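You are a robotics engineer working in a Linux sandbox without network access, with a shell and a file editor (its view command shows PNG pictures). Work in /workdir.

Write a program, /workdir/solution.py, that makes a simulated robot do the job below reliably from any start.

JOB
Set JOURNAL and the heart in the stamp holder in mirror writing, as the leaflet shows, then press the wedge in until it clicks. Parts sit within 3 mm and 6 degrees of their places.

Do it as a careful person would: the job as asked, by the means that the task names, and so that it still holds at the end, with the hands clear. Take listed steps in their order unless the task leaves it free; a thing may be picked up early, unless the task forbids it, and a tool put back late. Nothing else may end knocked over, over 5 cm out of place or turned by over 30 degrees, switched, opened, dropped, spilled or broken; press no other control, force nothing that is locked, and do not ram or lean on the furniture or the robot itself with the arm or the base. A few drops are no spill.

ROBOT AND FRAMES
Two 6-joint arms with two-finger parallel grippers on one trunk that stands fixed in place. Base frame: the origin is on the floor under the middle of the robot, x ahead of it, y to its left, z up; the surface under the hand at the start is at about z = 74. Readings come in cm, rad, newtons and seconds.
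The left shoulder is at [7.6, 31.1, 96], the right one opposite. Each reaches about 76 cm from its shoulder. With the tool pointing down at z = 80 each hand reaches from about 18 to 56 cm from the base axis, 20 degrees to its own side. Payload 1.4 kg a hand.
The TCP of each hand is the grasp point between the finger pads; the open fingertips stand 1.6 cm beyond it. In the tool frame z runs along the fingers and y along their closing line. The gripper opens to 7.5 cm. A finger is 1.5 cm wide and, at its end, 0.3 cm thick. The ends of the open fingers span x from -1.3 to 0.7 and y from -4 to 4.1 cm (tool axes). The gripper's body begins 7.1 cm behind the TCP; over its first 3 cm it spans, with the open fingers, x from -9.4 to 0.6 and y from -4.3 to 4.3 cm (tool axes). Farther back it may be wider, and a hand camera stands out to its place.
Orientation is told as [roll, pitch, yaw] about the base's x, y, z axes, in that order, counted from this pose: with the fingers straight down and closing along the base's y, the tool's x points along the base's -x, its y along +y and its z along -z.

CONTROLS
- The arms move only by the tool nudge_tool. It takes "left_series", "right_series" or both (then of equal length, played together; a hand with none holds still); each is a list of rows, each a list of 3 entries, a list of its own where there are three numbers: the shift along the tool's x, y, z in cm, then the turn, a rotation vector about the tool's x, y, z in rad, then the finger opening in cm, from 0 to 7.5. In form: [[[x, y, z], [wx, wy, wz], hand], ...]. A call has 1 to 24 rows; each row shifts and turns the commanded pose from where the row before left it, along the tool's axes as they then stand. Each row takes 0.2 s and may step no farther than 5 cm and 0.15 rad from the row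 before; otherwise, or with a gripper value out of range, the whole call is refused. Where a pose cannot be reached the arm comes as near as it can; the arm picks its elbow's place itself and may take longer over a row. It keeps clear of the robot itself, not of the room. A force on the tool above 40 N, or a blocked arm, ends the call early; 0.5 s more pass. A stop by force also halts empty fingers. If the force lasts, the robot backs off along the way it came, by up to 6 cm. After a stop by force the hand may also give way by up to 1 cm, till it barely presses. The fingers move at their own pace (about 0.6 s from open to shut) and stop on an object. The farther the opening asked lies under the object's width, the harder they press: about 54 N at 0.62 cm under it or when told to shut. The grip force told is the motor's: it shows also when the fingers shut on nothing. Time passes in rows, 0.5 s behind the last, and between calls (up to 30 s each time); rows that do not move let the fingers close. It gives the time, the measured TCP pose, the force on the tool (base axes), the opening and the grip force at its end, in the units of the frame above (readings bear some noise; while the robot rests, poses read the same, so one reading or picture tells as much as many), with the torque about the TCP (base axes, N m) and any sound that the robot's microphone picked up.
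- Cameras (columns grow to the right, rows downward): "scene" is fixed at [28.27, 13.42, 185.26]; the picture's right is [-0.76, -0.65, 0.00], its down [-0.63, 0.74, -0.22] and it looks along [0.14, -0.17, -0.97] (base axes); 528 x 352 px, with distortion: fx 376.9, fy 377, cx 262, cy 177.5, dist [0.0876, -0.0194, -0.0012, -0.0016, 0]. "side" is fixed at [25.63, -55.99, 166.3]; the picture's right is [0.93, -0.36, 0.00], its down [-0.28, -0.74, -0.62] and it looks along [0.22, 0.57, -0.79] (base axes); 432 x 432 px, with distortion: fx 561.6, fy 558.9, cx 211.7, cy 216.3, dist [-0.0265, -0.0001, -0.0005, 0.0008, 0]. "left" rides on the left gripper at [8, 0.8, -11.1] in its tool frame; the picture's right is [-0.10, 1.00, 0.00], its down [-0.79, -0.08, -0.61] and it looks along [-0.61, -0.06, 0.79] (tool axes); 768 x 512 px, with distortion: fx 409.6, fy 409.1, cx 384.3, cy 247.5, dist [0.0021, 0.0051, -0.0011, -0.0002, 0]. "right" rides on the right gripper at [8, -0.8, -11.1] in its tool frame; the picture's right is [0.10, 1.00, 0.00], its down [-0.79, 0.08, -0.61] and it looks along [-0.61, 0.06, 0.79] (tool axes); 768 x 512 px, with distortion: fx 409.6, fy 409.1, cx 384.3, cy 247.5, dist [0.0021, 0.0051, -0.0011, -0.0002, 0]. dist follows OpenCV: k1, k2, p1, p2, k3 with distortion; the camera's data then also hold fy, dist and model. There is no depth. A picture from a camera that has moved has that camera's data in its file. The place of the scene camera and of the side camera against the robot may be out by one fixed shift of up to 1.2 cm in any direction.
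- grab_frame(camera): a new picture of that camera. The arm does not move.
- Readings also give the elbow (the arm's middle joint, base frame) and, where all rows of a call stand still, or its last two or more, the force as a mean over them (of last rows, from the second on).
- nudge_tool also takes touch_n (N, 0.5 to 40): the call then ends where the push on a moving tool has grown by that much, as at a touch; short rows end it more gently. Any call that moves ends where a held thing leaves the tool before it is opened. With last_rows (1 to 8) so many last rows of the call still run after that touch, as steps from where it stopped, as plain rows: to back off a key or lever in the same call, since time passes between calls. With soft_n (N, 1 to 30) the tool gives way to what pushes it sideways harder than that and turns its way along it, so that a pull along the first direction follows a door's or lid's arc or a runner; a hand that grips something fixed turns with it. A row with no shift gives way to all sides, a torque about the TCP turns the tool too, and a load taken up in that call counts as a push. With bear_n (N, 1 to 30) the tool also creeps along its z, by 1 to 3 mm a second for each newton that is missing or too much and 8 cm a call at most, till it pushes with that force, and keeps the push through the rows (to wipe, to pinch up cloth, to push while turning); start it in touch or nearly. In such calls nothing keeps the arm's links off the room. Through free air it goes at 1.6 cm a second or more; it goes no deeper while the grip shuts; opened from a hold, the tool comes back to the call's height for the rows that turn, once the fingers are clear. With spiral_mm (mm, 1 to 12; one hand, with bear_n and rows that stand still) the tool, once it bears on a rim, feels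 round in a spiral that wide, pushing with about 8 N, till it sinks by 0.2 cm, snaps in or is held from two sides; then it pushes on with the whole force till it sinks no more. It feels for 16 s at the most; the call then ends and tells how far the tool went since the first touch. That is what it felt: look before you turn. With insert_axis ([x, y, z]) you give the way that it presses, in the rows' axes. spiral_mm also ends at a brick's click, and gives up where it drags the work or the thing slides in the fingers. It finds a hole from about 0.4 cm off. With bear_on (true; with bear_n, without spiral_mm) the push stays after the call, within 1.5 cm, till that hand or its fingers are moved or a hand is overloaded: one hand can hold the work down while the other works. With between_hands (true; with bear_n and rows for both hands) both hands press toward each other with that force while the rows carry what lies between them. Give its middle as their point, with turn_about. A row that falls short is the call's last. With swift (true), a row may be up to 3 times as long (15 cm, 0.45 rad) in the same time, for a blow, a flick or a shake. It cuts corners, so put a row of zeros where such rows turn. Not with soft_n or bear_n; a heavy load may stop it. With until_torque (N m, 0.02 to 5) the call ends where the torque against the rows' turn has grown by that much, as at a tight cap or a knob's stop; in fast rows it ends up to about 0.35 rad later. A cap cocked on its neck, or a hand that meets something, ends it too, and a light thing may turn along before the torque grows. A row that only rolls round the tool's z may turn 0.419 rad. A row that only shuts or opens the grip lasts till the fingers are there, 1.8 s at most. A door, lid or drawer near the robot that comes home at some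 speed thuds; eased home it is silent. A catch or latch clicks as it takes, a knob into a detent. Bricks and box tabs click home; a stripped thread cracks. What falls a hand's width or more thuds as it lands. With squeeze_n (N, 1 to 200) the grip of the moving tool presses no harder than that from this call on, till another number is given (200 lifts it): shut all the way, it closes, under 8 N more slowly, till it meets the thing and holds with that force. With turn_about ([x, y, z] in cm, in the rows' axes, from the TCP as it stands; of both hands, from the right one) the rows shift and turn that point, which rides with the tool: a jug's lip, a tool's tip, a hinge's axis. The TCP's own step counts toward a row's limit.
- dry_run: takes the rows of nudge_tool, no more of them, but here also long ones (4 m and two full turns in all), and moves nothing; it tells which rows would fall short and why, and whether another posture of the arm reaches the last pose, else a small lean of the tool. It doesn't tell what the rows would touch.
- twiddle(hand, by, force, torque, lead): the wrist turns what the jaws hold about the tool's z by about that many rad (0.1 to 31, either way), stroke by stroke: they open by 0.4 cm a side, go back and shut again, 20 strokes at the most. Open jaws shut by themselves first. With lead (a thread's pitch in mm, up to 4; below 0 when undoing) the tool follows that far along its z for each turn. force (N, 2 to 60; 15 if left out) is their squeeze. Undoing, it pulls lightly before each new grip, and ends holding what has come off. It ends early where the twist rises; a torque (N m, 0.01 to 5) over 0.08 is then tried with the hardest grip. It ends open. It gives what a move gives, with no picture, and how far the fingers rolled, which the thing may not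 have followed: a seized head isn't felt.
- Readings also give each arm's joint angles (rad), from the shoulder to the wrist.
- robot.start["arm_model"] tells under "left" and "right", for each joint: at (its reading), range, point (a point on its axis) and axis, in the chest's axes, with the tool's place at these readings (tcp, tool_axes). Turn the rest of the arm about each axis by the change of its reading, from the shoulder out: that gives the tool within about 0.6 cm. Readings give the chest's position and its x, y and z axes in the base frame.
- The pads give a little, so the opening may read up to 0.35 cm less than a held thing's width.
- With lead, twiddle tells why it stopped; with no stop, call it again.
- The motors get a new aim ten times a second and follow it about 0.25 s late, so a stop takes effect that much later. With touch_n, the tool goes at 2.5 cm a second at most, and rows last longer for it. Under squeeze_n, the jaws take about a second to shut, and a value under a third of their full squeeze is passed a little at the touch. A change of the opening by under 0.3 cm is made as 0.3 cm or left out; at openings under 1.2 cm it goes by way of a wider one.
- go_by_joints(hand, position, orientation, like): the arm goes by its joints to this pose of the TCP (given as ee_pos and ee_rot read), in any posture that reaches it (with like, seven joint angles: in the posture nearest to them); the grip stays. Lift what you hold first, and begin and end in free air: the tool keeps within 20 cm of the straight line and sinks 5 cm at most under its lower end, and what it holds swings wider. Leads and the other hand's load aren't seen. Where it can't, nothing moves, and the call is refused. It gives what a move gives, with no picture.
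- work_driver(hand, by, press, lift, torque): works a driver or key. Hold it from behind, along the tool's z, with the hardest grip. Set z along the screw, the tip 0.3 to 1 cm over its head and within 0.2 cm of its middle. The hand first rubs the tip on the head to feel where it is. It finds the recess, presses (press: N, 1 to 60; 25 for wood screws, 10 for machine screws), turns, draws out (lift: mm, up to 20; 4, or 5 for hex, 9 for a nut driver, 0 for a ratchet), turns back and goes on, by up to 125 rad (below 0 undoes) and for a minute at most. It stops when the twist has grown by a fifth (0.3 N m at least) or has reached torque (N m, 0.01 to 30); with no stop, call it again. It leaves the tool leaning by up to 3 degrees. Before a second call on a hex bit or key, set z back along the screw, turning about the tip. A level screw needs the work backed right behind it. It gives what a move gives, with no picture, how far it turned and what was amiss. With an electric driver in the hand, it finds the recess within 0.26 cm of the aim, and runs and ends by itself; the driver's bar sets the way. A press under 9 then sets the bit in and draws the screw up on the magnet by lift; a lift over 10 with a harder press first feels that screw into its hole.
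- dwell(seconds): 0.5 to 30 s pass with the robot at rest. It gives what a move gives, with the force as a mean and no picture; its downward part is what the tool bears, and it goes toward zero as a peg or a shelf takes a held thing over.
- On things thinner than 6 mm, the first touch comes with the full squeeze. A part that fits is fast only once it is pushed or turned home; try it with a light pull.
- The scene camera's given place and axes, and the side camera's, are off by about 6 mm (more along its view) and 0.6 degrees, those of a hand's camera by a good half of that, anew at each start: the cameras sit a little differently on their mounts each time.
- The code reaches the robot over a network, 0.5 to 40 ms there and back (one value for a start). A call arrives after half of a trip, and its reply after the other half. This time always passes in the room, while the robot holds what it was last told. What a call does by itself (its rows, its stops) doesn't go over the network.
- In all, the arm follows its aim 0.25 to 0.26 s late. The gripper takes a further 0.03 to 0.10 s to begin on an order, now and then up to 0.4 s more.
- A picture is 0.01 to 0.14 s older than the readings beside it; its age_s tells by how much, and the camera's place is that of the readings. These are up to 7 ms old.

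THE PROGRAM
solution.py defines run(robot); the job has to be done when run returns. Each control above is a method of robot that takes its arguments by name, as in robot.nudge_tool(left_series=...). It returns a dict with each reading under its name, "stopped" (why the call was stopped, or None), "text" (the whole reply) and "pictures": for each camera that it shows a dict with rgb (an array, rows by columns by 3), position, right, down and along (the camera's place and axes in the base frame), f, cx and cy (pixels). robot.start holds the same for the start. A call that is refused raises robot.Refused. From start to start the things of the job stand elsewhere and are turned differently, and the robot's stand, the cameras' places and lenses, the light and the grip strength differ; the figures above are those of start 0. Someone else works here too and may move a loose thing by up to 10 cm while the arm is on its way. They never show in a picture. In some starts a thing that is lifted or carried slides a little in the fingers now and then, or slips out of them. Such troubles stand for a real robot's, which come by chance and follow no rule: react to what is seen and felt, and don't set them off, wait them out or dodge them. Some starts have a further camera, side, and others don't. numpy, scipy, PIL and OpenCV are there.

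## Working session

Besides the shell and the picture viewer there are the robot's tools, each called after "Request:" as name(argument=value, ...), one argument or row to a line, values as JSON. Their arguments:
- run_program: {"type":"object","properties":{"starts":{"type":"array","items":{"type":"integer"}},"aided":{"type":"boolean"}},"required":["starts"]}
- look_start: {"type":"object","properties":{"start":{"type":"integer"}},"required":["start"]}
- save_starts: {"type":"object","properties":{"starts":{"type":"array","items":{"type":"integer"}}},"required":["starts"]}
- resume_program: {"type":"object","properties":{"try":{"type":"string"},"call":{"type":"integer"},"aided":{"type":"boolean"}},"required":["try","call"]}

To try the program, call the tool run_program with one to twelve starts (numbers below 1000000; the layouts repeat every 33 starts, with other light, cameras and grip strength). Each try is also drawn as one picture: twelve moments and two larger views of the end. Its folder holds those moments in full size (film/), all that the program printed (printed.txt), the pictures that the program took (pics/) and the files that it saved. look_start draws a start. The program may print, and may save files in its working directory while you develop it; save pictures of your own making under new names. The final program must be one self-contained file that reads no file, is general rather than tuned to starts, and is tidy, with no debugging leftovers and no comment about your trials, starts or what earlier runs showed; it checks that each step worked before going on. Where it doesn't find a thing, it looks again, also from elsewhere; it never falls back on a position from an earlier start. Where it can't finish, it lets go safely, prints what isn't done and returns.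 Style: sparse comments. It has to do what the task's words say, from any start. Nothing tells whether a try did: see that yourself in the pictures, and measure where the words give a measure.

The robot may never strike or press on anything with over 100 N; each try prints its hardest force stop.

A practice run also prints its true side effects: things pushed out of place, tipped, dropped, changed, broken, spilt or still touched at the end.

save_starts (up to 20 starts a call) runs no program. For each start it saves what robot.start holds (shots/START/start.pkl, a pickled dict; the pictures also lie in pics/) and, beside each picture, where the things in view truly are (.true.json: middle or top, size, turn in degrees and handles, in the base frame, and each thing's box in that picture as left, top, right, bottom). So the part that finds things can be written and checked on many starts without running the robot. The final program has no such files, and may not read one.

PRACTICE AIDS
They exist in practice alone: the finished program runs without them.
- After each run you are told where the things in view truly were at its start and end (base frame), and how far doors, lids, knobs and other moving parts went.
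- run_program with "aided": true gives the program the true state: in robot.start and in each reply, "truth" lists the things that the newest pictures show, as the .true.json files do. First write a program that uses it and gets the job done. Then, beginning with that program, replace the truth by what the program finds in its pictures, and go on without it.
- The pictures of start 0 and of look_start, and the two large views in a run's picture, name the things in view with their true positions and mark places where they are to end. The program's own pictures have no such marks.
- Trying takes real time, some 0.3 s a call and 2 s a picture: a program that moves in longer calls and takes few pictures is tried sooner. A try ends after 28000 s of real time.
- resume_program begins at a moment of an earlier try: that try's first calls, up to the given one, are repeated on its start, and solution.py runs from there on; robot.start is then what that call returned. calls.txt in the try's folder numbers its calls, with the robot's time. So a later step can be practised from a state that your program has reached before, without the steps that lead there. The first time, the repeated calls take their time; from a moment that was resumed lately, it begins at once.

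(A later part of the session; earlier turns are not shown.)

Request:
run_program(
  starts=[2,14,19,24,3,4,5,9,10,11,12,13],
)

```text
start 2: the program ran to its end; ended at 478 s after 324 calls; force stops 0; side effects: none; picture: runs/017_start2/film.png
truly, at the start (base frame, cm): stamp holder middle [55.2, -7.9, 75.0], turned -91.0 degrees; letter j block middle [41.8, 19.5, 75.6], turned -127.0 degrees; letter o block middle [37.1, 23.2, 75.6], turned -127.0 degrees; letter u block middle [40.7, -15.8, 75.6], turned -103.0 degrees; letter r block middle [46.6, -17.1, 75.6], turned -103.0 degrees; letter n block middle [40.4, 27.6, 75.6], turned -127.0 degrees; letter a block middle [48.5, 28.3, 75.6], turned -127.0 degrees; letter l block middle [43.7, 31.9, 75.6], turned -127.0 degrees; heart block middle [39.5, -21.1, 75.6], turned -103.0 degrees; locking wedge middle [38.3, -26.5, 75.5], turned -103.0 degrees; letter e block middle [45.2, 23.9, 75.6], turned -127.0 degrees; grey type tray middle [42.8, 25.7, 74.4], turned -127.0 degrees; white type tray middle [42.5, -21.8, 74.4], turned -103.0 degrees; letter s block middle [45.4, -22.4, 75.6], turned -103.0 degrees; letter t block middle [44.2, -27.8, 75.6], turned -103.0 degrees
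truly, at the end (base frame, cm): stamp holder middle [27.3, -1.0, 75.0], turned -87.0 degrees; letter j block middle [27.6, -7.4, 76.2], turned -87.0 degrees; letter o block middle [27.5, -5.9, 76.2], turned -87.0 degrees; letter u block middle [27.5, -4.2, 76.2], turned -87.0 degrees; letter r block middle [27.4, -2.6, 76.2], turned -87.0 degrees; letter n block middle [27.3, -1.0, 76.2], turned -87.0 degrees; letter a block middle [27.2, 0.7, 76.2], turned -87.0 degrees; letter l block middle [27.2, 2.2, 76.2], turned -87.0 degrees; heart block middle [27.1, 3.7, 76.2], turned -88.0 degrees; locking wedge middle [27.1, 5.3, 76.1], turned 93.0 degrees; letter t block middle [44.2, -27.8, 75.6], turned -103.0 degrees; grey type tray middle [42.8, 25.7, 74.4], turned -127.0 degrees; letter e block middle [45.2, 23.9, 75.6], turned -127.0 degrees; white type tray middle [42.5, -21.8, 74.4], turned -103.0 degrees; letter s block middle [45.4, -22.4, 75.6], turned -103.0 degrees
done
calls 325 real 334

start 14: the program ran to its end; ended at 530 s after 371 calls; force stops 0; side effects: none; picture: runs/017_start14/film.png
truly, at the start (base frame, cm): stamp holder middle [42.0, 14.6, 75.0], turned 64.0 degrees; letter j block middle [66.0, 9.5, 75.6], turned -74.0 degrees; letter o block middle [60.2, 7.8, 75.6], turned -74.0 degrees; letter u block middle [41.0, -18.4, 75.6], turned -72.0 degrees; letter r block middle [46.7, -16.6, 75.6], turned -72.0 degrees; letter n block middle [58.6, 13.1, 75.6], turned -74.0 degrees; letter a block middle [62.8, 20.1, 75.6], turned -74.0 degrees; letter l block middle [57.1, 18.4, 75.6], turned -74.0 degrees; heart block middle [42.6, -23.6, 75.6], turned -72.0 degrees; locking wedge middle [44.3, -28.9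, 75.5], turned -72.0 degrees; white type tray middle [45.5, -22.7, 74.4], turned -72.0 degrees; letter s block middle [48.4, -21.8, 75.6], turned -72.0 degrees; letter t block middle [50.0, -27.0, 75.6], turned -72.0 degrees
truly, at the end (base frame, cm): stamp holder middle [28.2, -1.2, 75.0], turned -89.0 degrees; letter j block middle [28.3, -7.6, 76.2], turned -88.0 degrees; letter o block middle [28.3, -6.1, 76.2], turned -88.0 degrees; letter u block middle [28.3, -4.4, 76.2], turned -88.0 degrees; letter r block middle [28.2, -2.8, 76.2], turned -88.0 degrees; letter n block middle [28.2, -1.2, 76.2], turned -88.0 degrees; letter a block middle [28.1, 0.4, 76.2], turned -88.0 degrees; letter l block middle [28.1, 2.0, 76.2], turned -88.0 degrees; heart block middle [28.1, 3.5, 76.2], turned -88.0 degrees; locking wedge middle [28.1, 5.1, 76.1], turned 91.0 degrees; letter t block middle [50.0, -27.0, 75.6], turned -72.0 degrees; white type tray middle [45.5, -22.7, 74.4], turned -72.0 degrees; letter s block middle [48.4, -21.8, 75.6], turned -72.0 degrees
done
calls 372 real 380

start 19: the program ran to its end; ended at 462 s after 325 calls; force stops 0; side effects: none; picture: runs/017_start19/film.png
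truly, at the start (base frame, cm): stamp holder middle [55.6, -2.4, 75.0], turned -167.0 degrees; letter j block middle [52.9, 14.0, 75.6], turned -68.0 degrees; letter o block middle [47.3, 11.8, 75.6], turned -68.0 degrees; letter u block middle [55.9, -18.2, 75.6], turned -97.0 degrees; letter r block middle [61.8, -18.9, 75.6], turned -97.0 degrees; letter n block middle [45.3, 16.9, 75.6], turned -68.0 degrees; letter a block middle [48.8, 24.2, 75.6], turned -68.0 degrees; letter l block middle [43.3, 22.0, 75.6], turned -68.0 degrees; heart block middle [55.2, -23.6, 75.6], turned -97.0 degrees; locking wedge middle [54.6, -29.1, 75.5], turned -97.0 degrees; letter e block middle [50.9, 19.1, 75.6], turned -68.0 degrees; grey type tray middle [48.1, 18.0, 74.4], turned -68.0 degrees; letter t block middle [60.6, -29.8, 75.6], turned -97.0 degrees; white type tray middle [58.2, -24.0, 74.4], turned -97.0 degrees
truly, at the end (base frame, cm): stamp holder middle [28.4, -1.4, 75.0], turned -91.0 degrees; letter j block middle [28.3, -7.8, 76.2], turned -91.0 degrees; letter o block middle [28.4, -6.3, 76.2], turned -91.0 degrees; letter u block middle [28.4, -4.7, 76.2], turned -91.0 degrees; letter r block middle [28.4, -3.0, 76.2], turned -91.0 degrees; letter n block middle [28.5, -1.4, 76.2], turned -91.0 degrees; letter a block middle [28.5, 0.2, 76.2], turned -91.0 degrees; letter l block middle [28.5, 1.7, 76.2], turned -91.0 degrees; heart block middle [28.5, 3.2, 76.2], turned -91.0 degrees; locking wedge middle [28.6, 4.9, 76.1], turned 89.0 degrees; grey type tray middle [48.1, 18.0, 74.4], turned -68.0 degrees; letter e block middle [50.9, 19.1, 75.6], turned -68.0 degrees; letter t block middle [60.6, -29.8, 75.6], turned -97.0 degrees
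done
calls 326 real 324

start 24: the program ran to its end; ended at 467 s after 350 calls; force stops 0; side effects: none; picture: runs/017_start24/film.png
truly, at the start (base frame, cm): stamp holder middle [68.2, -3.9, 75.0], turned -98.0 degrees; letter j block middle [55.8, 9.2, 75.6], turned -102.0 degrees; letter o block middle [49.9, 10.4, 75.6], turned -102.0 degrees; letter u block middle [57.9, -22.3, 75.6], turned -117.0 degrees; letter r block middle [63.3, -25.0, 75.6], turned -117.0 degrees; letter n block middle [51.0, 15.8, 75.6], turned -102.0 degrees; letter a block middle [58.0, 19.9, 75.6], turned -102.0 degrees; letter l block middle [52.1, 21.1, 75.6], turned -102.0 degrees; heart block middle [55.5, -27.3, 75.6], turned -117.0 degrees; locking wedge middle [53.0, -32.2, 75.5], turned -117.0 degrees; letter t block middle [58.4, -34.9, 75.6], turned -117.0 degrees
truly, at the end (base frame, cm): stamp holder middle [30.3, -1.3, 75.0], turned -88.0 degrees; letter j block middle [30.5, -7.7, 76.2], turned -88.0 degrees; letter o block middle [30.5, -6.2, 76.2], turned -88.0 degrees; letter u block middle [30.4, -4.5, 76.2], turned -88.0 degrees; letter r block middle [30.4, -2.9, 76.2], turned -88.0 degrees; letter n block middle [30.3, -0.3, 75.8], turned -31.0 degrees; letter a block middle [39.0, 0.6, 75.3], turned 136.0 degrees; letter l block middle [52.1, 21.1, 75.6], turned -102.0 degrees; heart block middle [58.0, -25.6, 75.6], turned -117.0 degrees; locking wedge middle [53.0, -32.2, 75.5], turned -117.0 degrees; letter t block middle [58.4, -34.9, 75.6], turned -117.0 degrees; white type tray middle [58.1, -28.6, 74.4], turned -117.0 degrees; letter s block middle [60.8, -29.9, 75.6], turned -117.0 degrees
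stopped: the A does not go into the slot
not done: set the A, set the L, set the heart, set the wedge, press the wedge in
calls 351 real 338

start 3: the program ran to its end; ended at 470 s after 332 calls; force stops 0; side effects: none; picture: runs/017_start3/film.png
truly, at the start (base frame, cm): stamp holder middle [49.8, 0.0, 75.0], turned 56.0 degrees; letter j block middle [51.8, 18.5, 75.6], turned -110.0 degrees; letter o block middle [46.1, 20.6, 75.6], turned -110.0 degrees; letter u block middle [51.7, -17.8, 75.6], turned -95.0 degrees; letter r block middle [57.6, -18.4, 75.6], turned -95.0 degrees; letter n block middle [48.0, 25.7, 75.6], turned -110.0 degrees; letter a block middle [55.6, 28.8, 75.6], turned -110.0 degrees; letter l block middle [49.9, 30.9, 75.6], turned -110.0 degrees; heart block middle [51.2, -23.3, 75.6], turned -95.0 degrees; locking wedge middle [50.7, -28.8, 75.5], turned -95.0 degrees; letter t block middle [56.6, -29.3, 75.6], turned -95.0 degrees; white type tray middle [54.2, -23.6, 74.4], turned -95.0 degrees; letter s block middle [57.1, -23.9, 75.6], turned -95.0 degrees; grey type tray middle [50.9, 24.7, 74.4], turned -110.0 degrees; letter e block middle [53.7, 23.7, 75.6], turned -110.0 degrees
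truly, at the end (base frame, cm): stamp holder middle [28.6, -2.0, 75.0], turned -89.0 degrees; letter j block middle [28.8, -8.4, 76.2], turned -89.0 degrees; letter o block middle [28.7, -6.9, 76.2], turned -89.0 degrees; letter u block middle [28.7, -5.3, 76.2], turned -89.0 degrees; letter r block middle [28.7, -3.6, 76.2], turned -89.0 degrees; letter n block middle [28.6, -2.0, 76.2], turned -89.0 degrees; letter a block middle [28.6, -0.3, 76.2], turned -89.0 degrees; letter l block middle [28.5, 1.2, 76.2], turned -89.0 degrees; heart block middle [28.5, 2.6, 76.2], turned -88.0 degrees; locking wedge middle [28.5, 4.3, 76.1], turned 90.0 degrees; grey type tray middle [50.9, 24.7, 74.4], turned -110.0 degrees; letter t block middle [56.6, -29.3, 75.6], turned -95.0 degrees; letter e block middle [53.7, 23.7, 75.6], turned -110.0 degrees; white type tray middle [54.2, -23.6, 74.4], turned -95.0 degrees; letter s block middle [57.1, -23.9, 75.6], turned -95.0 degrees
done
calls 333 real 329

start 4: the program ran to its end; ended at 483 s after 319 calls; force stops 0; side effects: none; picture: runs/017_start4/film.png
truly, at the start (base frame, cm): stamp holder middle [56.4, 2.2, 75.0], turned -174.0 degrees; letter j block middle [48.1, 15.4, 75.6], turned -125.0 degrees; letter o block middle [43.2, 18.8, 75.6], turned -125.0 degrees; letter u block middle [36.4, -16.5, 75.6], turned -69.0 degrees; letter r block middle [42.0, -14.4, 75.6], turned -69.0 degrees; letter n block middle [46.3, 23.3, 75.6], turned -125.0 degrees; letter a block middle [54.4, 24.4, 75.6], turned -125.0 degrees; letter l block middle [49.5, 27.8, 75.6], turned -125.0 degrees; heart block middle [38.4, -21.7, 75.6], turned -69.0 degrees; locking wedge middle [40.4, -26.8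, 75.5], turned -69.0 degrees; grey type tray middle [48.8, 21.6, 74.4], turned -125.0 degrees; letter e block middle [51.3, 19.9, 75.6], turned -125.0 degrees; letter s block middle [44.0, -19.5, 75.6], turned -69.0 degrees; white type tray middle [41.2, -20.6, 74.4], turned -69.0 degrees; letter t block middle [46.0, -24.6, 75.6], turned -69.0 degrees
truly, at the end (base frame, cm): stamp holder middle [28.7, -1.1, 75.0], turned -86.0 degrees; letter j block middle [29.1, -7.4, 76.2], turned -85.0 degrees; letter o block middle [29.0, -6.0, 76.2], turned -86.0 degrees; letter u block middle [28.9, -4.3, 76.2], turned -87.0 degrees; letter r block middle [28.8, -2.7, 76.2], turned -86.0 degrees; letter n block middle [28.7, -1.0, 76.2], turned -86.0 degrees; letter a block middle [28.6, 0.6, 76.2], turned -87.0 degrees; letter l block middle [28.5, 2.1, 76.2], turned -86.0 degrees; heart block middle [28.4, 3.6, 76.2], turned -86.0 degrees; locking wedge middle [28.3, 5.1, 76.1], turned 93.0 degrees; letter t block middle [46.0, -24.6, 75.6], turned -69.0 degrees; white type tray middle [41.2, -20.6, 74.4], turned -69.0 degrees; letter s block middle [44.0, -19.5, 75.6], turned -69.0 degrees; grey type tray middle [48.8, 21.6, 74.4], turned -125.0 degrees; letter e block middle [51.3, 19.9, 75.6], turned -125.0 degrees
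done
calls 320 real 321

start 5: the program ran to its end; ended at 330 s after 183 calls; force stops 0; side effects: none; picture: runs/017_start5/film.png
truly, at the start (base frame, cm): stamp holder middle [48.7, 2.4, 75.0], turned 45.0 degrees; letter j block middle [58.2, 22.3, 75.6], turned -94.0 degrees; letter o block middle [52.3, 22.8, 75.6], turned -94.0 degrees; letter u block middle [48.5, -15.6, 75.6], turned -108.0 degrees; letter r block middle [54.2, -17.5, 75.6], turned -108.0 degrees; letter n block middle [52.7, 28.3, 75.6], turned -94.0 degrees; letter a block middle [59.1, 33.3, 75.6], turned -94.0 degrees; letter l block middle [53.1, 33.8, 75.6], turned -94.0 degrees; heart block middle [46.8, -20.8, 75.6], turned -108.0 degrees; locking wedge middle [45.1, -26.1, 75.5], turned -108.0 degrees; grey type tray middle [55.7, 28.0, 74.4], turned -94.0 degrees; letter e block middle [58.7, 27.8, 75.6], turned -94.0 degrees; white type tray middle [49.6, -21.8, 74.4], turned -108.0 degrees; letter s block middle [52.5, -22.7, 75.6], turned -108.0 degrees; letter t block middle [50.8, -27.9, 75.6], turned -108.0 degrees
truly, at the end (base frame, cm): stamp holder middle [29.4, -0.2, 75.0], turned -89.0 degrees; letter j block middle [29.4, -4.6, 75.6], turned -90.0 degrees; letter o block middle [52.3, 22.8, 75.6], turned -94.0 degrees; letter u block middle [48.5, -15.6, 75.6], turned -108.0 degrees; letter r block middle [54.2, -17.5, 75.6], turned -108.0 degrees; letter n block middle [52.7, 28.3, 75.6], turned -94.0 degrees; letter a block middle [59.1, 33.3, 75.6], turned -94.0 degrees; letter l block middle [53.1, 33.8, 75.6], turned -94.0 degrees; heart block middle [46.8, -20.8, 75.6], turned -108.0 degrees; locking wedge middle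 [45.1, -26.1, 75.5], turned -108.0 degrees; letter t block middle [50.8, -27.9, 75.6], turned -108.0 degrees; white type tray middle [49.6, -21.8, 74.4], turned -108.0 degrees; letter s block middle [52.5, -22.7, 75.6], turned -108.0 degrees; grey type tray middle [55.7, 28.0, 74.4], turned -94.0 degrees; letter e block middle [58.7, 27.8, 75.6], turned -94.0 degrees
stopped: cannot find the J
not done: set the O, set the U, set the R, set the N, set the A, set the L, set the heart, set the wedge, press the wedge in
calls 184 real 202

start 9: the program ran to its end; ended at 428 s after 286 calls; force stops 0; side effects: none; picture: runs/017_start9/film.png
truly, at the start (base frame, cm): stamp holder middle [53.2, 1.9, 75.0], turned -142.0 degrees; letter j block middle [48.2, 23.5, 75.6], turned -106.0 degrees; letter o block middle [42.4, 25.2, 75.6], turned -106.0 degrees; letter u block middle [42.5, -16.9, 75.6], turned -72.0 degrees; letter r block middle [48.2, -15.1, 75.6], turned -72.0 degrees; letter n block middle [44.0, 30.4, 75.6], turned -106.0 degrees; letter a block middle [51.3, 34.0, 75.6], turned -106.0 degrees; letter l block middle [45.5, 35.7, 75.6], turned -106.0 degrees; heart block middle [44.2, -22.2, 75.6], turned -72.0 degrees; locking wedge middle [45.9, -27.4, 75.5], turned -72.0 degrees; white type tray middle [47.0, -21.2, 74.4], turned -72.0 degrees; letter s block middle [49.9, -20.3, 75.6], turned -72.0 degrees; letter t block middle [51.6, -25.5, 75.6], turned -72.0 degrees; grey type tray middle [46.8, 29.6, 74.4], turned -106.0 degrees; letter e block middle [49.7, 28.8, 75.6], turned -106.0 degrees
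truly, at the end (base frame, cm): stamp holder middle [28.5, -1.6, 75.0], turned -90.0 degrees; letter j block middle [28.5, -7.9, 76.2], turned -89.0 degrees; letter o block middle [28.6, -6.5, 76.2], turned -89.0 degrees; letter u block middle [28.5, -4.8, 76.2], turned -89.0 degrees; letter r block middle [28.5, -3.2, 76.2], turned -89.0 degrees; letter n block middle [28.5, -1.5, 76.2], turned -89.0 degrees; letter a block middle [28.5, 0.1, 76.2], turned -89.0 degrees; letter l block middle [28.5, 1.6, 76.2], turned -90.0 degrees; heart block middle [28.5, 3.1, 76.2], turned -90.0 degrees; locking wedge middle [28.5, 4.7, 76.1], turned 90.0 degrees; grey type tray middle [46.8, 29.6, 74.4], turned -106.0 degrees; letter e block middle [49.7, 28.8, 75.6], turned -106.0 degrees; letter t block middle [51.6, -25.5, 75.6], turned -72.0 degrees; white type tray middle [47.0, -21.2, 74.4], turned -72.0 degrees; letter s block middle [49.9, -20.3, 75.6], turned -72.0 degrees
done
calls 287 real 317

start 10: the program ran to its end; ended at 259 s after 176 calls; force stops 0; side effects: none; picture: runs/017_start10/film.png
truly, at the start (base frame, cm): stamp holder middle [38.0, -5.6, 75.0], turned -66.0 degrees; letter j block middle [52.3, 20.5, 75.6], turned -58.0 degrees; letter o block middle [47.3, 17.3, 75.6], turned -58.0 degrees; letter u block middle [46.6, -26.8, 75.6], turned -122.0 degrees; letter r block middle [51.7, -30.0, 75.6], turned -122.0 degrees; letter n block middle [44.3, 21.9, 75.6], turned -58.0 degrees; letter a block middle [46.5, 29.8, 75.6], turned -58.0 degrees; letter l block middle [41.4, 26.6, 75.6], turned -58.0 degrees; heart block middle [43.7, -31.4, 75.6], turned -122.0 degrees; locking wedge middle [40.8, -36.1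, 75.5], turned -122.0 degrees; white type tray middle [46.2, -33.0, 74.4], turned -122.0 degrees; letter s block middle [48.8, -34.6, 75.6], turned -122.0 degrees; letter t block middle [45.8, -39.3, 75.6], turned -122.0 degrees; letter e block middle [49.4, 25.1, 75.6], turned -58.0 degrees; grey type tray middle [46.9, 23.5, 74.4], turned -58.0 degrees
truly, at the end (base frame, cm): stamp holder middle [27.3, -0.6, 75.0], turned -90.0 degrees; letter j block middle [27.4, -7.0, 76.2], turned -90.0 degrees; letter o block middle [27.4, -5.5, 76.2], turned -89.0 degrees; letter u block middle [27.4, -3.8, 76.2], turned -89.0 degrees; letter r block middle [27.3, -1.9, 76.2], turned -90.0 degrees; letter n block middle [26.5, 42.2, 75.3], turned 30.0 degrees; letter a block middle [46.5, 29.8, 75.6], turned -58.0 degrees; letter l block middle [41.4, 26.6, 75.6], turned -58.0 degrees; heart block middle [43.7, -31.4, 75.6], turned -122.0 degrees; locking wedge middle [40.8, -36.1, 75.5], turned -122.0 degrees; letter t block middle [45.8, -39.3, 75.6], turned -122.0 degrees; white type tray middle [46.2, -33.0, 74.4], turned -122.0 degrees; letter s block middle [48.8, -34.6, 75.6], turned -122.0 degrees; letter e block middle [49.4, 25.1, 75.6], turned -58.0 degrees; grey type tray middle [46.9, 23.5, 74.4], turned -58.0 degrees
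stopped: the N does not go into the slot
not done: set the N, set the A, set the L, set the heart, set the wedge, press the wedge in
calls 177 real 195

start 11: the program ran to its end; ended at 536 s after 382 calls; force stops 0; side effects: none; picture: runs/017_start11/film.png
truly, at the start (base frame, cm): stamp holder middle [56.3, -3.6, 75.0], turned -163.0 degrees; letter j block middle [59.9, 17.8, 75.6], turned -60.0 degrees; letter o block middle [54.7, 14.8, 75.6], turned -60.0 degrees; letter u block middle [52.6, -19.9, 75.6], turned -102.0 degrees; letter r block middle [58.5, -21.1, 75.6], turned -102.0 degrees; letter n block middle [52.0, 19.6, 75.6], turned -60.0 degrees; letter a block middle [54.5, 27.4, 75.6], turned -60.0 degrees; letter l block middle [49.3, 24.4, 75.6], turned -60.0 degrees; heart block middle [51.5, -25.3, 75.6], turned -102.0 degrees; locking wedge middle [50.4, -30.7, 75.5], turned -102.0 degrees; letter t block middle [56.3, -31.9, 75.6], turned -102.0 degrees; grey type tray middle [54.6, 21.1, 74.4], turned -60.0 degrees; white type tray middle [54.5, -25.9, 74.4], turned -102.0 degrees; letter e block middle [57.2, 22.6, 75.6], turned -60.0 degrees; letter s block middle [57.4, -26.5, 75.6], turned -102.0 degrees
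truly, at the end (base frame, cm): stamp holder middle [25.7, -0.4, 75.0], turned -87.0 degrees; letter j block middle [26.0, -6.8, 76.2], turned -87.0 degrees; letter o block middle [25.9, -5.3, 76.2], turned -87.0 degrees; letter u block middle [25.8, -3.7, 76.2], turned -87.0 degrees; letter r block middle [25.8, -2.1, 76.2], turned -87.0 degrees; letter n block middle [25.7, -0.4, 76.2], turned -87.0 degrees; letter a block middle [25.6, 1.2, 76.2], turned -87.0 degrees; letter l block middle [25.5, 2.7, 76.2], turned -88.0 degrees; heart block middle [25.5, 4.2, 76.2], turned -88.0 degrees; locking wedge middle [25.4, 5.8, 76.1], turned 93.0 degrees; letter t block middle [56.3, -31.9, 75.6], turned -102.0 degrees; white type tray middle [54.5, -25.9, 74.4], turned -102.0 degrees; letter s block middle [57.4, -26.5, 75.6], turned -102.0 degrees; grey type tray middle [54.6, 21.1, 74.4], turned -60.0 degrees; letter e block middle [57.2, 22.6, 75.6], turned -60.0 degrees
done
calls 383 real 378

start 12: the program ran to its end; ended at 477 s after 335 calls; force stops 0; side effects: none; picture: runs/017_start12/film.png
truly, at the start (base frame, cm): stamp holder middle [52.5, 11.9, 75.0], turned 2.0 degrees; letter j block middle [43.8, 24.1, 75.6], turned -129.0 degrees; letter o block middle [39.2, 27.9, 75.6], turned -129.0 degrees; letter u block middle [47.8, -6.5, 75.6], turned -69.0 degrees; letter r block middle [53.4, -4.4, 75.6], turned -69.0 degrees; letter n block middle [42.7, 32.1, 75.6], turned -129.0 degrees; letter a block middle [50.8, 32.6, 75.6], turned -129.0 degrees; letter l block middle [46.2, 36.4, 75.6], turned -129.0 degrees; heart block middle [49.7, -11.6, 75.6], turned -69.0 degrees; locking wedge middle [51.7, -16.8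, 75.5], turned -69.0 degrees; grey type tray middle [45.0, 30.2, 74.4], turned -129.0 degrees; letter e block middle [47.3, 28.3, 75.6], turned -129.0 degrees; letter t block middle [57.3, -14.6, 75.6], turned -69.0 degrees; white type tray middle [52.5, -10.6, 74.4], turned -69.0 degrees
truly, at the end (base frame, cm): stamp holder middle [27.9, -2.2, 75.0], turned -91.0 degrees; letter j block middle [27.8, -8.6, 76.2], turned -91.0 degrees; letter o block middle [27.8, -7.1, 76.2], turned -91.0 degrees; letter u block middle [27.8, -5.5, 76.2], turned -91.0 degrees; letter r block middle [27.9, -3.8, 76.2], turned -91.0 degrees; letter n block middle [27.9, -2.2, 76.2], turned -91.0 degrees; letter a block middle [27.9, -0.6, 76.2], turned -91.0 degrees; letter l block middle [28.0, 0.9, 76.2], turned -91.0 degrees; heart block middle [28.0, 2.4, 76.2], turned -91.0 degrees; locking wedge middle [28.0, 4.0, 76.1], turned 88.0 degrees; grey type tray middle [45.0, 30.2, 74.4], turned -129.0 degrees; letter e block middle [47.3, 28.3, 75.6], turned -129.0 degrees
done
calls 336 real 337

start 13: the program ran to its end; ended at 478 s after 347 calls; force stops 0; side effects: none; picture: runs/017_start13/film.png
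truly, at the start (base frame, cm): stamp holder middle [63.8, 0.1, 75.0], turned -134.0 degrees; letter j block middle [60.9, 23.7, 75.6], turned -65.0 degrees; letter o block middle [55.5, 21.2, 75.6], turned -65.0 degrees; letter u block middle [44.3, -19.7, 75.6], turned -64.0 degrees; letter r block middle [49.6, -17.0, 75.6], turned -64.0 degrees; letter n block middle [53.1, 26.2, 75.6], turned -65.0 degrees; letter a block middle [56.2, 33.7, 75.6], turned -65.0 degrees; letter l block middle [50.8, 31.2, 75.6], turned -65.0 degrees; heart block middle [46.7, -24.6, 75.6], turned -64.0 degrees; locking wedge middle [49.1, -29.6, 75.5], turned -64.0 degrees; white type tray middle [49.4, -23.3, 74.4], turned -64.0 degrees; letter t block middle [54.5, -26.9, 75.6], turned -64.0 degrees; letter s block middle [52.1, -22.0, 75.6], turned -64.0 degrees; grey type tray middle [55.8, 27.4, 74.4], turned -65.0 degrees; letter e block middle [58.6, 28.7, 75.6], turned -65.0 degrees
truly, at the end (base frame, cm): stamp holder middle [32.1, -2.2, 75.0], turned -87.0 degrees; letter j block middle [32.4, -8.5, 76.2], turned -87.0 degrees; letter o block middle [32.3, -7.1, 76.2], turned -87.0 degrees; letter u block middle [32.2, -5.4, 76.2], turned -87.0 degrees; letter r block middle [32.1, -3.8, 76.2], turned -87.0 degrees; letter n block middle [32.0, -2.2, 76.2], turned -87.0 degrees; letter a block middle [32.0, -0.5, 76.2], turned -87.0 degrees; letter l block middle [31.9, 1.4, 76.2], turned -87.0 degrees; heart block middle [31.8, 4.0, 76.2], turned -87.0 degrees; locking wedge middle [40.1, 5.8, 75.1], turned -45.0 degrees; white type tray middle [49.4, -23.3, 74.4], turned -64.0 degrees; letter t block middle [54.5, -26.9, 75.6], turned -64.0 degrees; letter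 s block middle [52.1, -22.0, 75.6], turned -64.0 degrees; grey type tray middle [55.8, 27.4, 74.4], turned -65.0 degrees; letter e block middle [58.6, 28.7, 75.6], turned -65.0 degrees
stopped: the wedge does not go into the slot
not done: set the wedge, press the wedge in
calls 348 real 354
```

```bash
cd /workdir && echo 5; grep -v -e ends runs/017_start5/dbg.txt | grep -n -A22 "PICK J" | tail -42 | head -32| cut -c1-170; echo 10;  grep -v -e ends runs/017_start10/dbg.txt | grep -A75 "PICK R" | tail -72| head -50 | cut -c1-170
```

```text
5
22: 35 PICK J left [56.94 22.26 74.39] -1.66 tilt 0.20 span 1.20 at [-0.   -0.3   2.76]
23- 37  look left A0.9 E0.8 J0.9  w [0.02 0.01 0.04]
24- 43  at grip [-0.11 -0.03 -0.09]
25- 44  shut 1.10 [-0.09  0.01 -0.01]
26- 45   like 0.88 0.12 0.68
27- 45   hand J 0.94 31 [-0.08  0.    0.02 -0.    0.01  0.  ]
28- 45  look left O0.7 N0.9 A0.9 E0.8  w [ 0.02  0.01 -0.01]
29- 45 PUT J [39.  8. 74.] -0.79
30- 47   like 0.85 0.00 0.85
31- 47   hand J 1.00 30 [ 0.03  0.   -0.01 -0.    0.01  0.  ]
32- 47  look left   w [0. 0. 0.]
33- 52  look left J0.9  w [ 0. -0.  0.]
34: 52 PICK J right [39.09  8.1  74.  ] -0.80 tilt 0.00 span 1.80 at [-0.2   0.    3.09]
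35- 55  look right ho0.8  w [0. 0. 0.]
36- 55 find J [39.09  8.1 ]
37- 58  look left J0.7  w [-0.07  0.03 -0.02]
38: 58 PICK J right [38.89  8.01 74.01] -0.82 tilt 0.00 span 1.80 at [-0.2   0.    3.09]
39- 61  look right ho0.7 J0.9  w [-0.01 -0.    0.02]
40- 69  at grip [0.05 0.17 0.34]
41- 70  shut 1.71 [0.01 0.15 0.21]
42- 71   like 0.83 0.72 0.10
43- 71   hand J 0.43 23 [-0.79 -0.   -0.    0.   -0.03 -0.  ]
44- 71  look right ho0.8  w [0.   0.   0.08]
45- 73   like 0.88 0.03 0.87
46- 73   hand J 0.57 23 [-0.14 -0.    0.    0.   -0.06 -0.  ]
47- 73  look right ho0.7  w [ 0.   -0.    0.04]
48- 73 INSERT J [ 3.78 -0.9   4.76] 0.06
49- 75   lower 2.75 [-0.08 -0.    0.  ] [0.7, -0.2, 1.6]
50- 76   like 0.90 0.03 0.90
51- 76   hand J 0.61 23 [-0.07 -0.   -0.   -0.   -0.03  0.  ]
52- 76  look right ho0.7  w [-0.02 -0.01  0.01]
53- 76   hover [-0.25  0.03  2.7 ]
10
110   like 0.91 0.12 0.61
110   hand R 1.00 36 [-0.06 -0.01  0.    0.    0.02 -0.  ]
110  look right he1.0 S0.8  w [ 0.01 -0.02  0.03]
112   like 0.88 -0.03 0.88
112   hand R 0.84 37 [-0.01  0.01  0.    0.   -0.01  0.  ]
112  look right ho0.7 J@6.27,0.04 O@4.76,-0.04 w [-0.   -0.   -0.01]
112 INSERT R [ 3.51 -0.13  4.81] 0.05
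114   lower 2.75 [ 0.04  0.01 -0.03] [-1.8, -1.1, 0.1]
115   like 0.89 -0.03 0.88
115   hand R 0.97 36 [ 0.   -0.02 -0.    0.    0.   -0.  ]
115  look right ho0.6 J@6.52,0.01 O@5.02,0.00 U@3.25,-0.01 w [ 0.06 -0.03  0.  ]
115   hover [0.21 0.1  2.73]
117   ready [0.05 0.02 2.27]
118   lower 1.65 [ 0.1  -0.01  0.03] [0.7, -1.1, 0.5]
119   lower 1.10 [ 0.17 -0.15  0.11] [-1.2, -1.2, -0.1]
121   slid [ 0.06 -0.08  1.22] [-0.3, -0.9, 0.9]
125  look right ho0.7 O@4.92,-0.03 U@3.19,0.03 R@1.32,0.01 w [-0.  0. -0.]
125 PICK N left [42.73 21.3  74.4 ] -1.02 tilt 0.00 span 1.80 at [-0.36  0.    3.09]
128  look left N1.0 E0.8  w [-0.01  0.02 -0.04]
130  at grip [0.02 0.   0.03]
131  shut 1.71 [ 0.11 -0.02  0.06]
132   like 0.94 0.03 0.89
132   hand N 0.76 33 [-0.05 -0.02  0.   -0.   -0.01 -0.  ]
132  look left L0.9 E0.9  w [-0.02  0.04 -0.06]
134   like 0.90 -0.03 0.89
134   hand N 1.00 32 [ 0.01  0.01 -0.   -0.    0.01  0.  ]
134  look left   w [0. 0. 0.]
134 INSERT N [-3.33 -0.06  4.44] 28.33
134 find holder [27.87 -0.57]
137  look right   w [0. 0. 0.]
139  look right ho0.6 O@4.91,-0.03 U@3.18,-0.03 R@1.31,-0.04 w [-0.   -0.    0.02]
140 STOP None time_s: 203.6
left_ee_pos: [33.41, 7.78, 83.35]
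left_ee_rot: [0.05, -0.044, -1.328]
left_wrist_force: [2.0, -1.3, 0.2]
left_moment: [0.03, 0.04, -0.04]
left_opening: 1.71
left_grasp_force: 59.1
left_joint angles: [0.757, 0.51, 0.0, 1.775, 0.792, 1.59, -0.571]
left_elbow: [16.8, 19.82, 119.0]
left ha
141 STOP None time_s: 204.3
left_ee_pos: [33.43, 7.81, 83.36]
left_ee_rot: [0.05, -0.044, -1.328]
left_wrist_force: [0.5, 0.5, 0.1]
left_moment: [-0.01, 0.05, 0.03]
left_opening: 1.71
left_grasp_force: 59.1
left_joint angles: [0.757, 0.511, 0.0, 1.775, 0.792, 1.59, -0.571]
left_elbow: [16.8, 19.82, 119.0]
```

```bash
cd /workdir && echo 24; grep -v -e ends runs/017_start24/dbg.txt | grep -A50 "PICK N" | head -42| cut -c1-170; echo 13;  grep -v -e ends runs/017_start13/dbg.txt | grep -A60 "PICK wedge" | head -40 | cut -c1-170
```

```text
24
197 PICK N left [51.19 15.37 74.42] -1.78 tilt 0.00 span 1.80 at [-0.36  0.    3.09]
200  look left ho0.8 N0.9 E0.8  w [-0.02  0.03 -0.03]
203  at grip [ 0.06 -0.06 -0.02]
204  shut 1.68 [ 0.06 -0.06 -0.09]
205   like 0.81 0.00 0.81
205   hand N 0.67 33 [0.   0.04 0.   0.   0.   0.  ]
205  look left L0.8  w [0.01 0.   0.01]
207   like 0.83 0.00 0.83
207   hand N 0.91 33 [-0.    0.01 -0.    0.    0.01  0.  ]
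207  look left ho0.8  w [ 0.    0.   -0.01]
207 INSERT N [-3.32  0.26  4.78] 0.04
209   lower 2.75 [ 0.26 -0.03  0.09] [3.1, -3.5, -0.2]
210   like 0.82 0.00 0.82
210   hand N 0.76 33 [ 0.01 -0.01 -0.    0.    0.01 -0.  ]
210  look left ho0.8  w [-0.01  0.05  0.  ]
210   hover [0.29 0.07 2.81]
212   ready [-0.   -0.03  2.35]
213   lower 1.65 [-0.02 -0.01  0.62] [-1.4, 1.1, 4.2]
214   lower 1.65 [ 0.03 -0.05  0.62] [1.3, -1.5, 5.1]
215   lower 1.65 [ 0.03 -0.07  0.62] [0.4, 0.1, 5.1]
217   like 0.81 0.03 0.79
217   hand N 0.82 33 [ 0.    0.01  0.   -0.    0.   -0.  ]
217  look left ho0.7  w [-0.    0.   -0.01]
217 INSERT N [-2.89 -0.23  4.79] 0.04
219   lower 2.75 [-0.12 -0.03 -0.07] [-1.0, 0.2, 1.3]
220   like 0.84 0.03 0.83
220   hand N 0.85 33 [-0.   -0.01  0.    0.   -0.   -0.  ]
220  look left ho0.7  w [0.01 0.03 0.01]
220   hover [-0.16  0.04  2.65]
224   ready [-0.03  0.05  2.27]
225   lower 1.65 [ 0.09 -0.06  0.03] [1.2, -0.6, 0.1]
226   lower 1.10 [0.04 0.01 0.11] [0.4, -0.7, 1.3]
229   slid [ 0.02 -0.06  1.24] [2.6, -3.7, -0.1]
233  look left ho0.7 J@6.35,0.03 O@4.83,-0.04 U@3.17,0.03 R@1.50,0.03 N@-0.30,0.03 w [-0.    0.   -0.02]
233 PICK A left [58.19 19.45 74.39] -1.78 tilt 0.20 span 1.57 at [-0.   -0.3   2.76]
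235  look left A0.9 E0.8  w [0.04 0.02 0.  ]
240  at grip [0.09 0.09 0.03]
241  shut 1.45 [-0.08  0.09 -0.14]
242   like 0.86 -0.12 0.71
242   hand A 0.80 35 [ 0.21  0.   -0.04  0.    0.04  0.  ]
242  look left E0.9  w [ 0.01 -0.02 -0.01]
242 PUT A [39.  8. 74.] -0.79
13
297 PICK wedge right [ 48.33 -29.68  74.39] 2.03 tilt 0.00 span 1.80 at [-0.1   0.    2.99]
300    wedge 2.65 [ 48.42 -29.8   74.32]
300  look right T0.7 we0.9  w [ 0.05 -0.01 -0.02]
302  at grip [-0.02 -0.   -0.  ]
303  shut 1.66 [ 0.03 -0.12  0.07]
304   like 0.83 -0.06 0.81
304   hand wedge 0.43 44 [ 0.03 -0.02 -0.   -0.   -0.01 -0.  ]
304  look right T0.9 S0.9  w [ 0.    0.06 -0.05]
307   like 0.76 -0.12 0.72
307   hand wedge 0.57 44 [ 0.06 -0.06 -0.12 -0.    0.02 -0.  ]
307  look right ho0.7 J@6.40,-0.02 O@4.89,-0.02 w [-0.    0.    0.01]
307 INSERT wedge [3.77 0.09 4.82] 0.04
309   lower 2.75 [-0.12  0.01  0.05] [1.0, -0.4, 1.2]
310   like 0.75 0.09 0.72
310   hand wedge 0.49 45 [ 0.08  0.01 -0.    0.    0.04  0.  ]
310  look right ho0.7 L@-3.33,0.02 heart@-5.10,-0.03 w [ 0.04 -0.05  0.03]
310   hover [-0.    0.15  2.76]
315   ready [-0.17 -0.04  2.58]
316   lower 1.65 [-0.15  0.06  0.88] [0.9, 2.4, 7.0]
317   lower 1.65 [-0.15  0.05  0.88] [0.3, 3.2, 6.3]
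318   lower 1.65 [-0.15  0.05  0.88] [0.5, 1.9, 6.5]
320   like 0.80 0.03 0.80
320   hand wedge 0.44 43 [-0.01  0.05 -0.    0.   -0.    0.  ]
320  look right ho0.7 J@6.43,0.02 O@4.85,-0.04 w [ 0.   -0.    0.03]
320 INSERT wedge [ 3.32 -0.26  4.46] 0.04
324   lower 2.75 [ 0.06 -0.05  1.06] [0.9, 1.5, 6.5]
326   like 0.79 0.06 0.78
326   hand wedge 0.43 44 [-0.01  0.01  0.   -0.   -0.01 -0.  ]
326  look right ho0.7 J@6.35,0.00 O@4.91,0.01 w [0.   0.   0.01]
326 INSERT wedge [3.84 0.14 4.65] 0.05
328   lower 2.75 [ 0.01 -0.14  1.07] [-2.6, -6.4, 6.1]
330   like 0.79 -0.03 0.79
330   hand wedge 0.30 44 [-0.   -0.01 -0.    0.    0.   -0.  ]
330  look right ho0.7 J@6.40,-0.01 O@4.89,-0.01 w [0. 0. 0.]
330 INSERT wedge [ 3.66 -0.06  4.7 ] 0.04
332   lower 2.75 [-0.1   0.06  1.1 ] [-0.3, -0.2, 5.8]
334   like 0.78 -0.06 0.77
334   hand wedge 0.48 44 [-0.01  0.01  0.   -0.   -0.   -0.  ]
334  look right ho0.7 J@6.34,-0.00 O@4.90,-0.00 w [-0.  0. -0.]
334 INSERT wedge [3.75 0.12 4.77] 0.04
```

```bash
cd /workdir && python dev/sn.py 1.5 3 017_start24:210:210,20,560,330 017_start24:233 017_start24:220 017_start13:297 017_start13:310 017_start13:320 017_start5:61 017_start5:71 017_start5:76 >/dev/null; grep -v -e ends runs/017_start24/dbg.txt | grep -A40 "PICK A" | tail -n +12 | head -50| cut -c1-170;  grep -v -e ends runs/017_start13/dbg.txt | grep -A22 "PICK heart" | cut -c1-150
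```

```text
250  look left A0.9 T0.6  w [0.   0.   0.01]
250 PICK A right [39.18  8.03 74.  ] -0.79 tilt 0.00 span 1.80 at [-0.02  0.    3.09]
253  look right ho0.8 A1.0 U@3.41,-0.06 R@1.75,0.01 N@-0.05,0.02 w [-0.03  0.01  0.01]
256  at grip [0.11 0.02 0.09]
257  shut 1.71 [0.13 0.19 0.51]
258   like 0.73 0.78 -0.03
258   hand A 0.64 22 [-0.91 -0.   -0.    0.   -0.05 -0.  ]
258  look right ho0.7  w [ 0.09 -0.02  0.08]
260   like 0.91 -0.03 0.89
260   hand A 0.62 24 [ 0.25 -0.    0.01 -0.    0.1   0.  ]
260  look right ho0.7 J@6.36,0.05 O@4.85,-0.02 w [-0. -0.  0.]
260 INSERT A [ 2.7  -0.23  4.48] 0.04
263   lower 2.75 [ 0.18 -0.06 -0.09] [-0.8, -0.7, 0.0]
264   like 0.90 -0.06 0.84
264   hand A 0.58 24 [ 0.06 -0.   -0.    0.    0.02 -0.  ]
264  look right ho0.6 U@3.26,-0.03 R@1.63,-0.02 w [ 0.07 -0.04  0.02]
264   hover [0.44 0.04 2.65]
267   ready [ 0.03 -0.03  2.49]
268   lower 1.65 [-0.6   0.12  0.54] [-2.2, -4.2, 3.0]
269   lower 1.65 [ 0.05  0.06 -0.19] [3.0, 4.4, -0.7]
270   lower 1.10 [-0.04 -0.09  0.28] [0.9, -0.8, 3.0]
273   slid [-0.55  0.22  1.37] [-2.2, -0.6, 3.7]
277  look right ho0.7 R@1.67,0.04 A@-3.09,0.06 w [-0.   -0.   -0.02]
277 PICK A right [30.17  1.68 75.03] -1.57 tilt 0.00 span 1.80 at [-0.02  0.    3.09]
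279  look right ho0.8 A@-3.07,0.05 w [-0.01  0.01 -0.01]
281  at grip [0.   0.08 0.04]
282  shut 1.71 [-0.03  0.05  0.01]
283   like 0.88 0.03 0.86
283   hand A 0.47 38 [-0.07  0.01  0.    0.   -0.02 -0.  ]
283  look right ho0.6 R@1.71,-0.00 w [-0.   -0.    0.02]
285   like 0.91 -0.03 0.91
285   hand A 0.74 39 [ 0.07  0.04 -0.    0.    0.03  0.  ]
285  look right ho0.7 J@6.35,-0.01 O@4.84,0.02 w [ 0.   -0.   -0.01]
285 INSERT A [ 3.28 -0.12  4.85] 0.04
287   lower 2.75 [ 0.12  0.02 -0.1 ] [0.8, -0.5, 0.9]
288   like 0.90 0.00 0.90
288   hand A 0.71 38 [-0.01 -0.05 -0.    0.   -0.   -0.  ]
288  look right ho0.6 U@3.24,-0.00 R@1.60,-0.04 w [ 0.05 -0.05  0.01]
288   hover [0.26 0.18 2.63]
293   ready [0.01 0.11 2.59]
294   lower 1.65 [-0.05  0.06  0.88] [-0.4, -1.7, 7.5]
295   lower 1.65 [-0.03  0.14  0.91] [-3.0, -3.6, 8.9]
296   lower 1.65 [-0.07  0.11  0.88] [-0.8, -2.1, 7.8]
298   like 0.91 -0.03 0.91
298   hand A 0.79 38 [ 0.01  0.   -0.   -0.    0.    0.  ]
298  look right ho0.8 J@6.39,0.04 w [ 0. -0.  0.]
298 INSERT A [ 3.37 -0.32  4.17] 0.04
301   lower 2.75 [-0.1  -0.03 -0.02] [0.3, 0.7, 0.8]
302   like 0.90 0.00 0.90
302   hand A 0.64 39 [ 0.   -0.02 -0.   -0.    0.   -0.  ]
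270 PICK heart right [ 45.88 -24.85  74.4 ] -1.11 tilt 0.00 span 1.80 at [-0.04  0.    3.09]
274  look right ho0.9 he0.8 S0.9  w [ 0.   -0.   -0.06]
276  at grip [ 0.08 -0.07  0.01]
277  shut 1.70 [ 0.09 -0.04  0.04]
278   like 0.79 0.18 0.45
278   hand heart 0.77 35 [-0.14  0.01  0.   -0.    0.01  0.  ]
278    wedge 2.38 [ 48.29 -29.64  74.35]
278  look right S0.9 we0.7  w [ 0.05  0.02 -0.03]
280   like 0.92 0.00 0.92
280   hand heart 0.81 36 [0.01 0.   0.   0.   0.   0.  ]
280  look right ho0.8 J@6.41,0.03 O@4.90,-0.00 w [0.   0.   0.04]
280 INSERT heart [ 3.5  -0.1   4.67] 0.04
282   lower 2.75 [-0.01  0.   -0.08] [4.5, 5.2, -0.7]
283   like 0.92 0.03 0.91
283   hand heart 0.83 35 [-0.   -0.02  0.    0.   -0.   -0.  ]
283  look right ho0.6 N@0.00,0.00 A@-1.70,0.05 w [ 0.   -0.06  0.02]
283   hover [-0.03  0.22  2.66]
288   ready [-0.11  0.12  2.32]
289   lower 1.65 [ 0.02 -0.01 -0.01] [0.4, 0.8, 1.1]
290   lower 1.10 [ 0.07 -0.04  0.19] [-0.2, -0.7, 1.8]
293   slid [-0.12 -0.07  1.24] [-0.5, 0.9, 1.1]
297  look right ho0.7 A@-1.58,0.07 L@-3.25,0.01 heart@-5.04,0.03 w [0. 0. 0.]
297 PICK wedge right [ 48.33 -29.68  74.39] 2.03 tilt 0.00 span 1.80 at [-0.1   0.    2.99]
```

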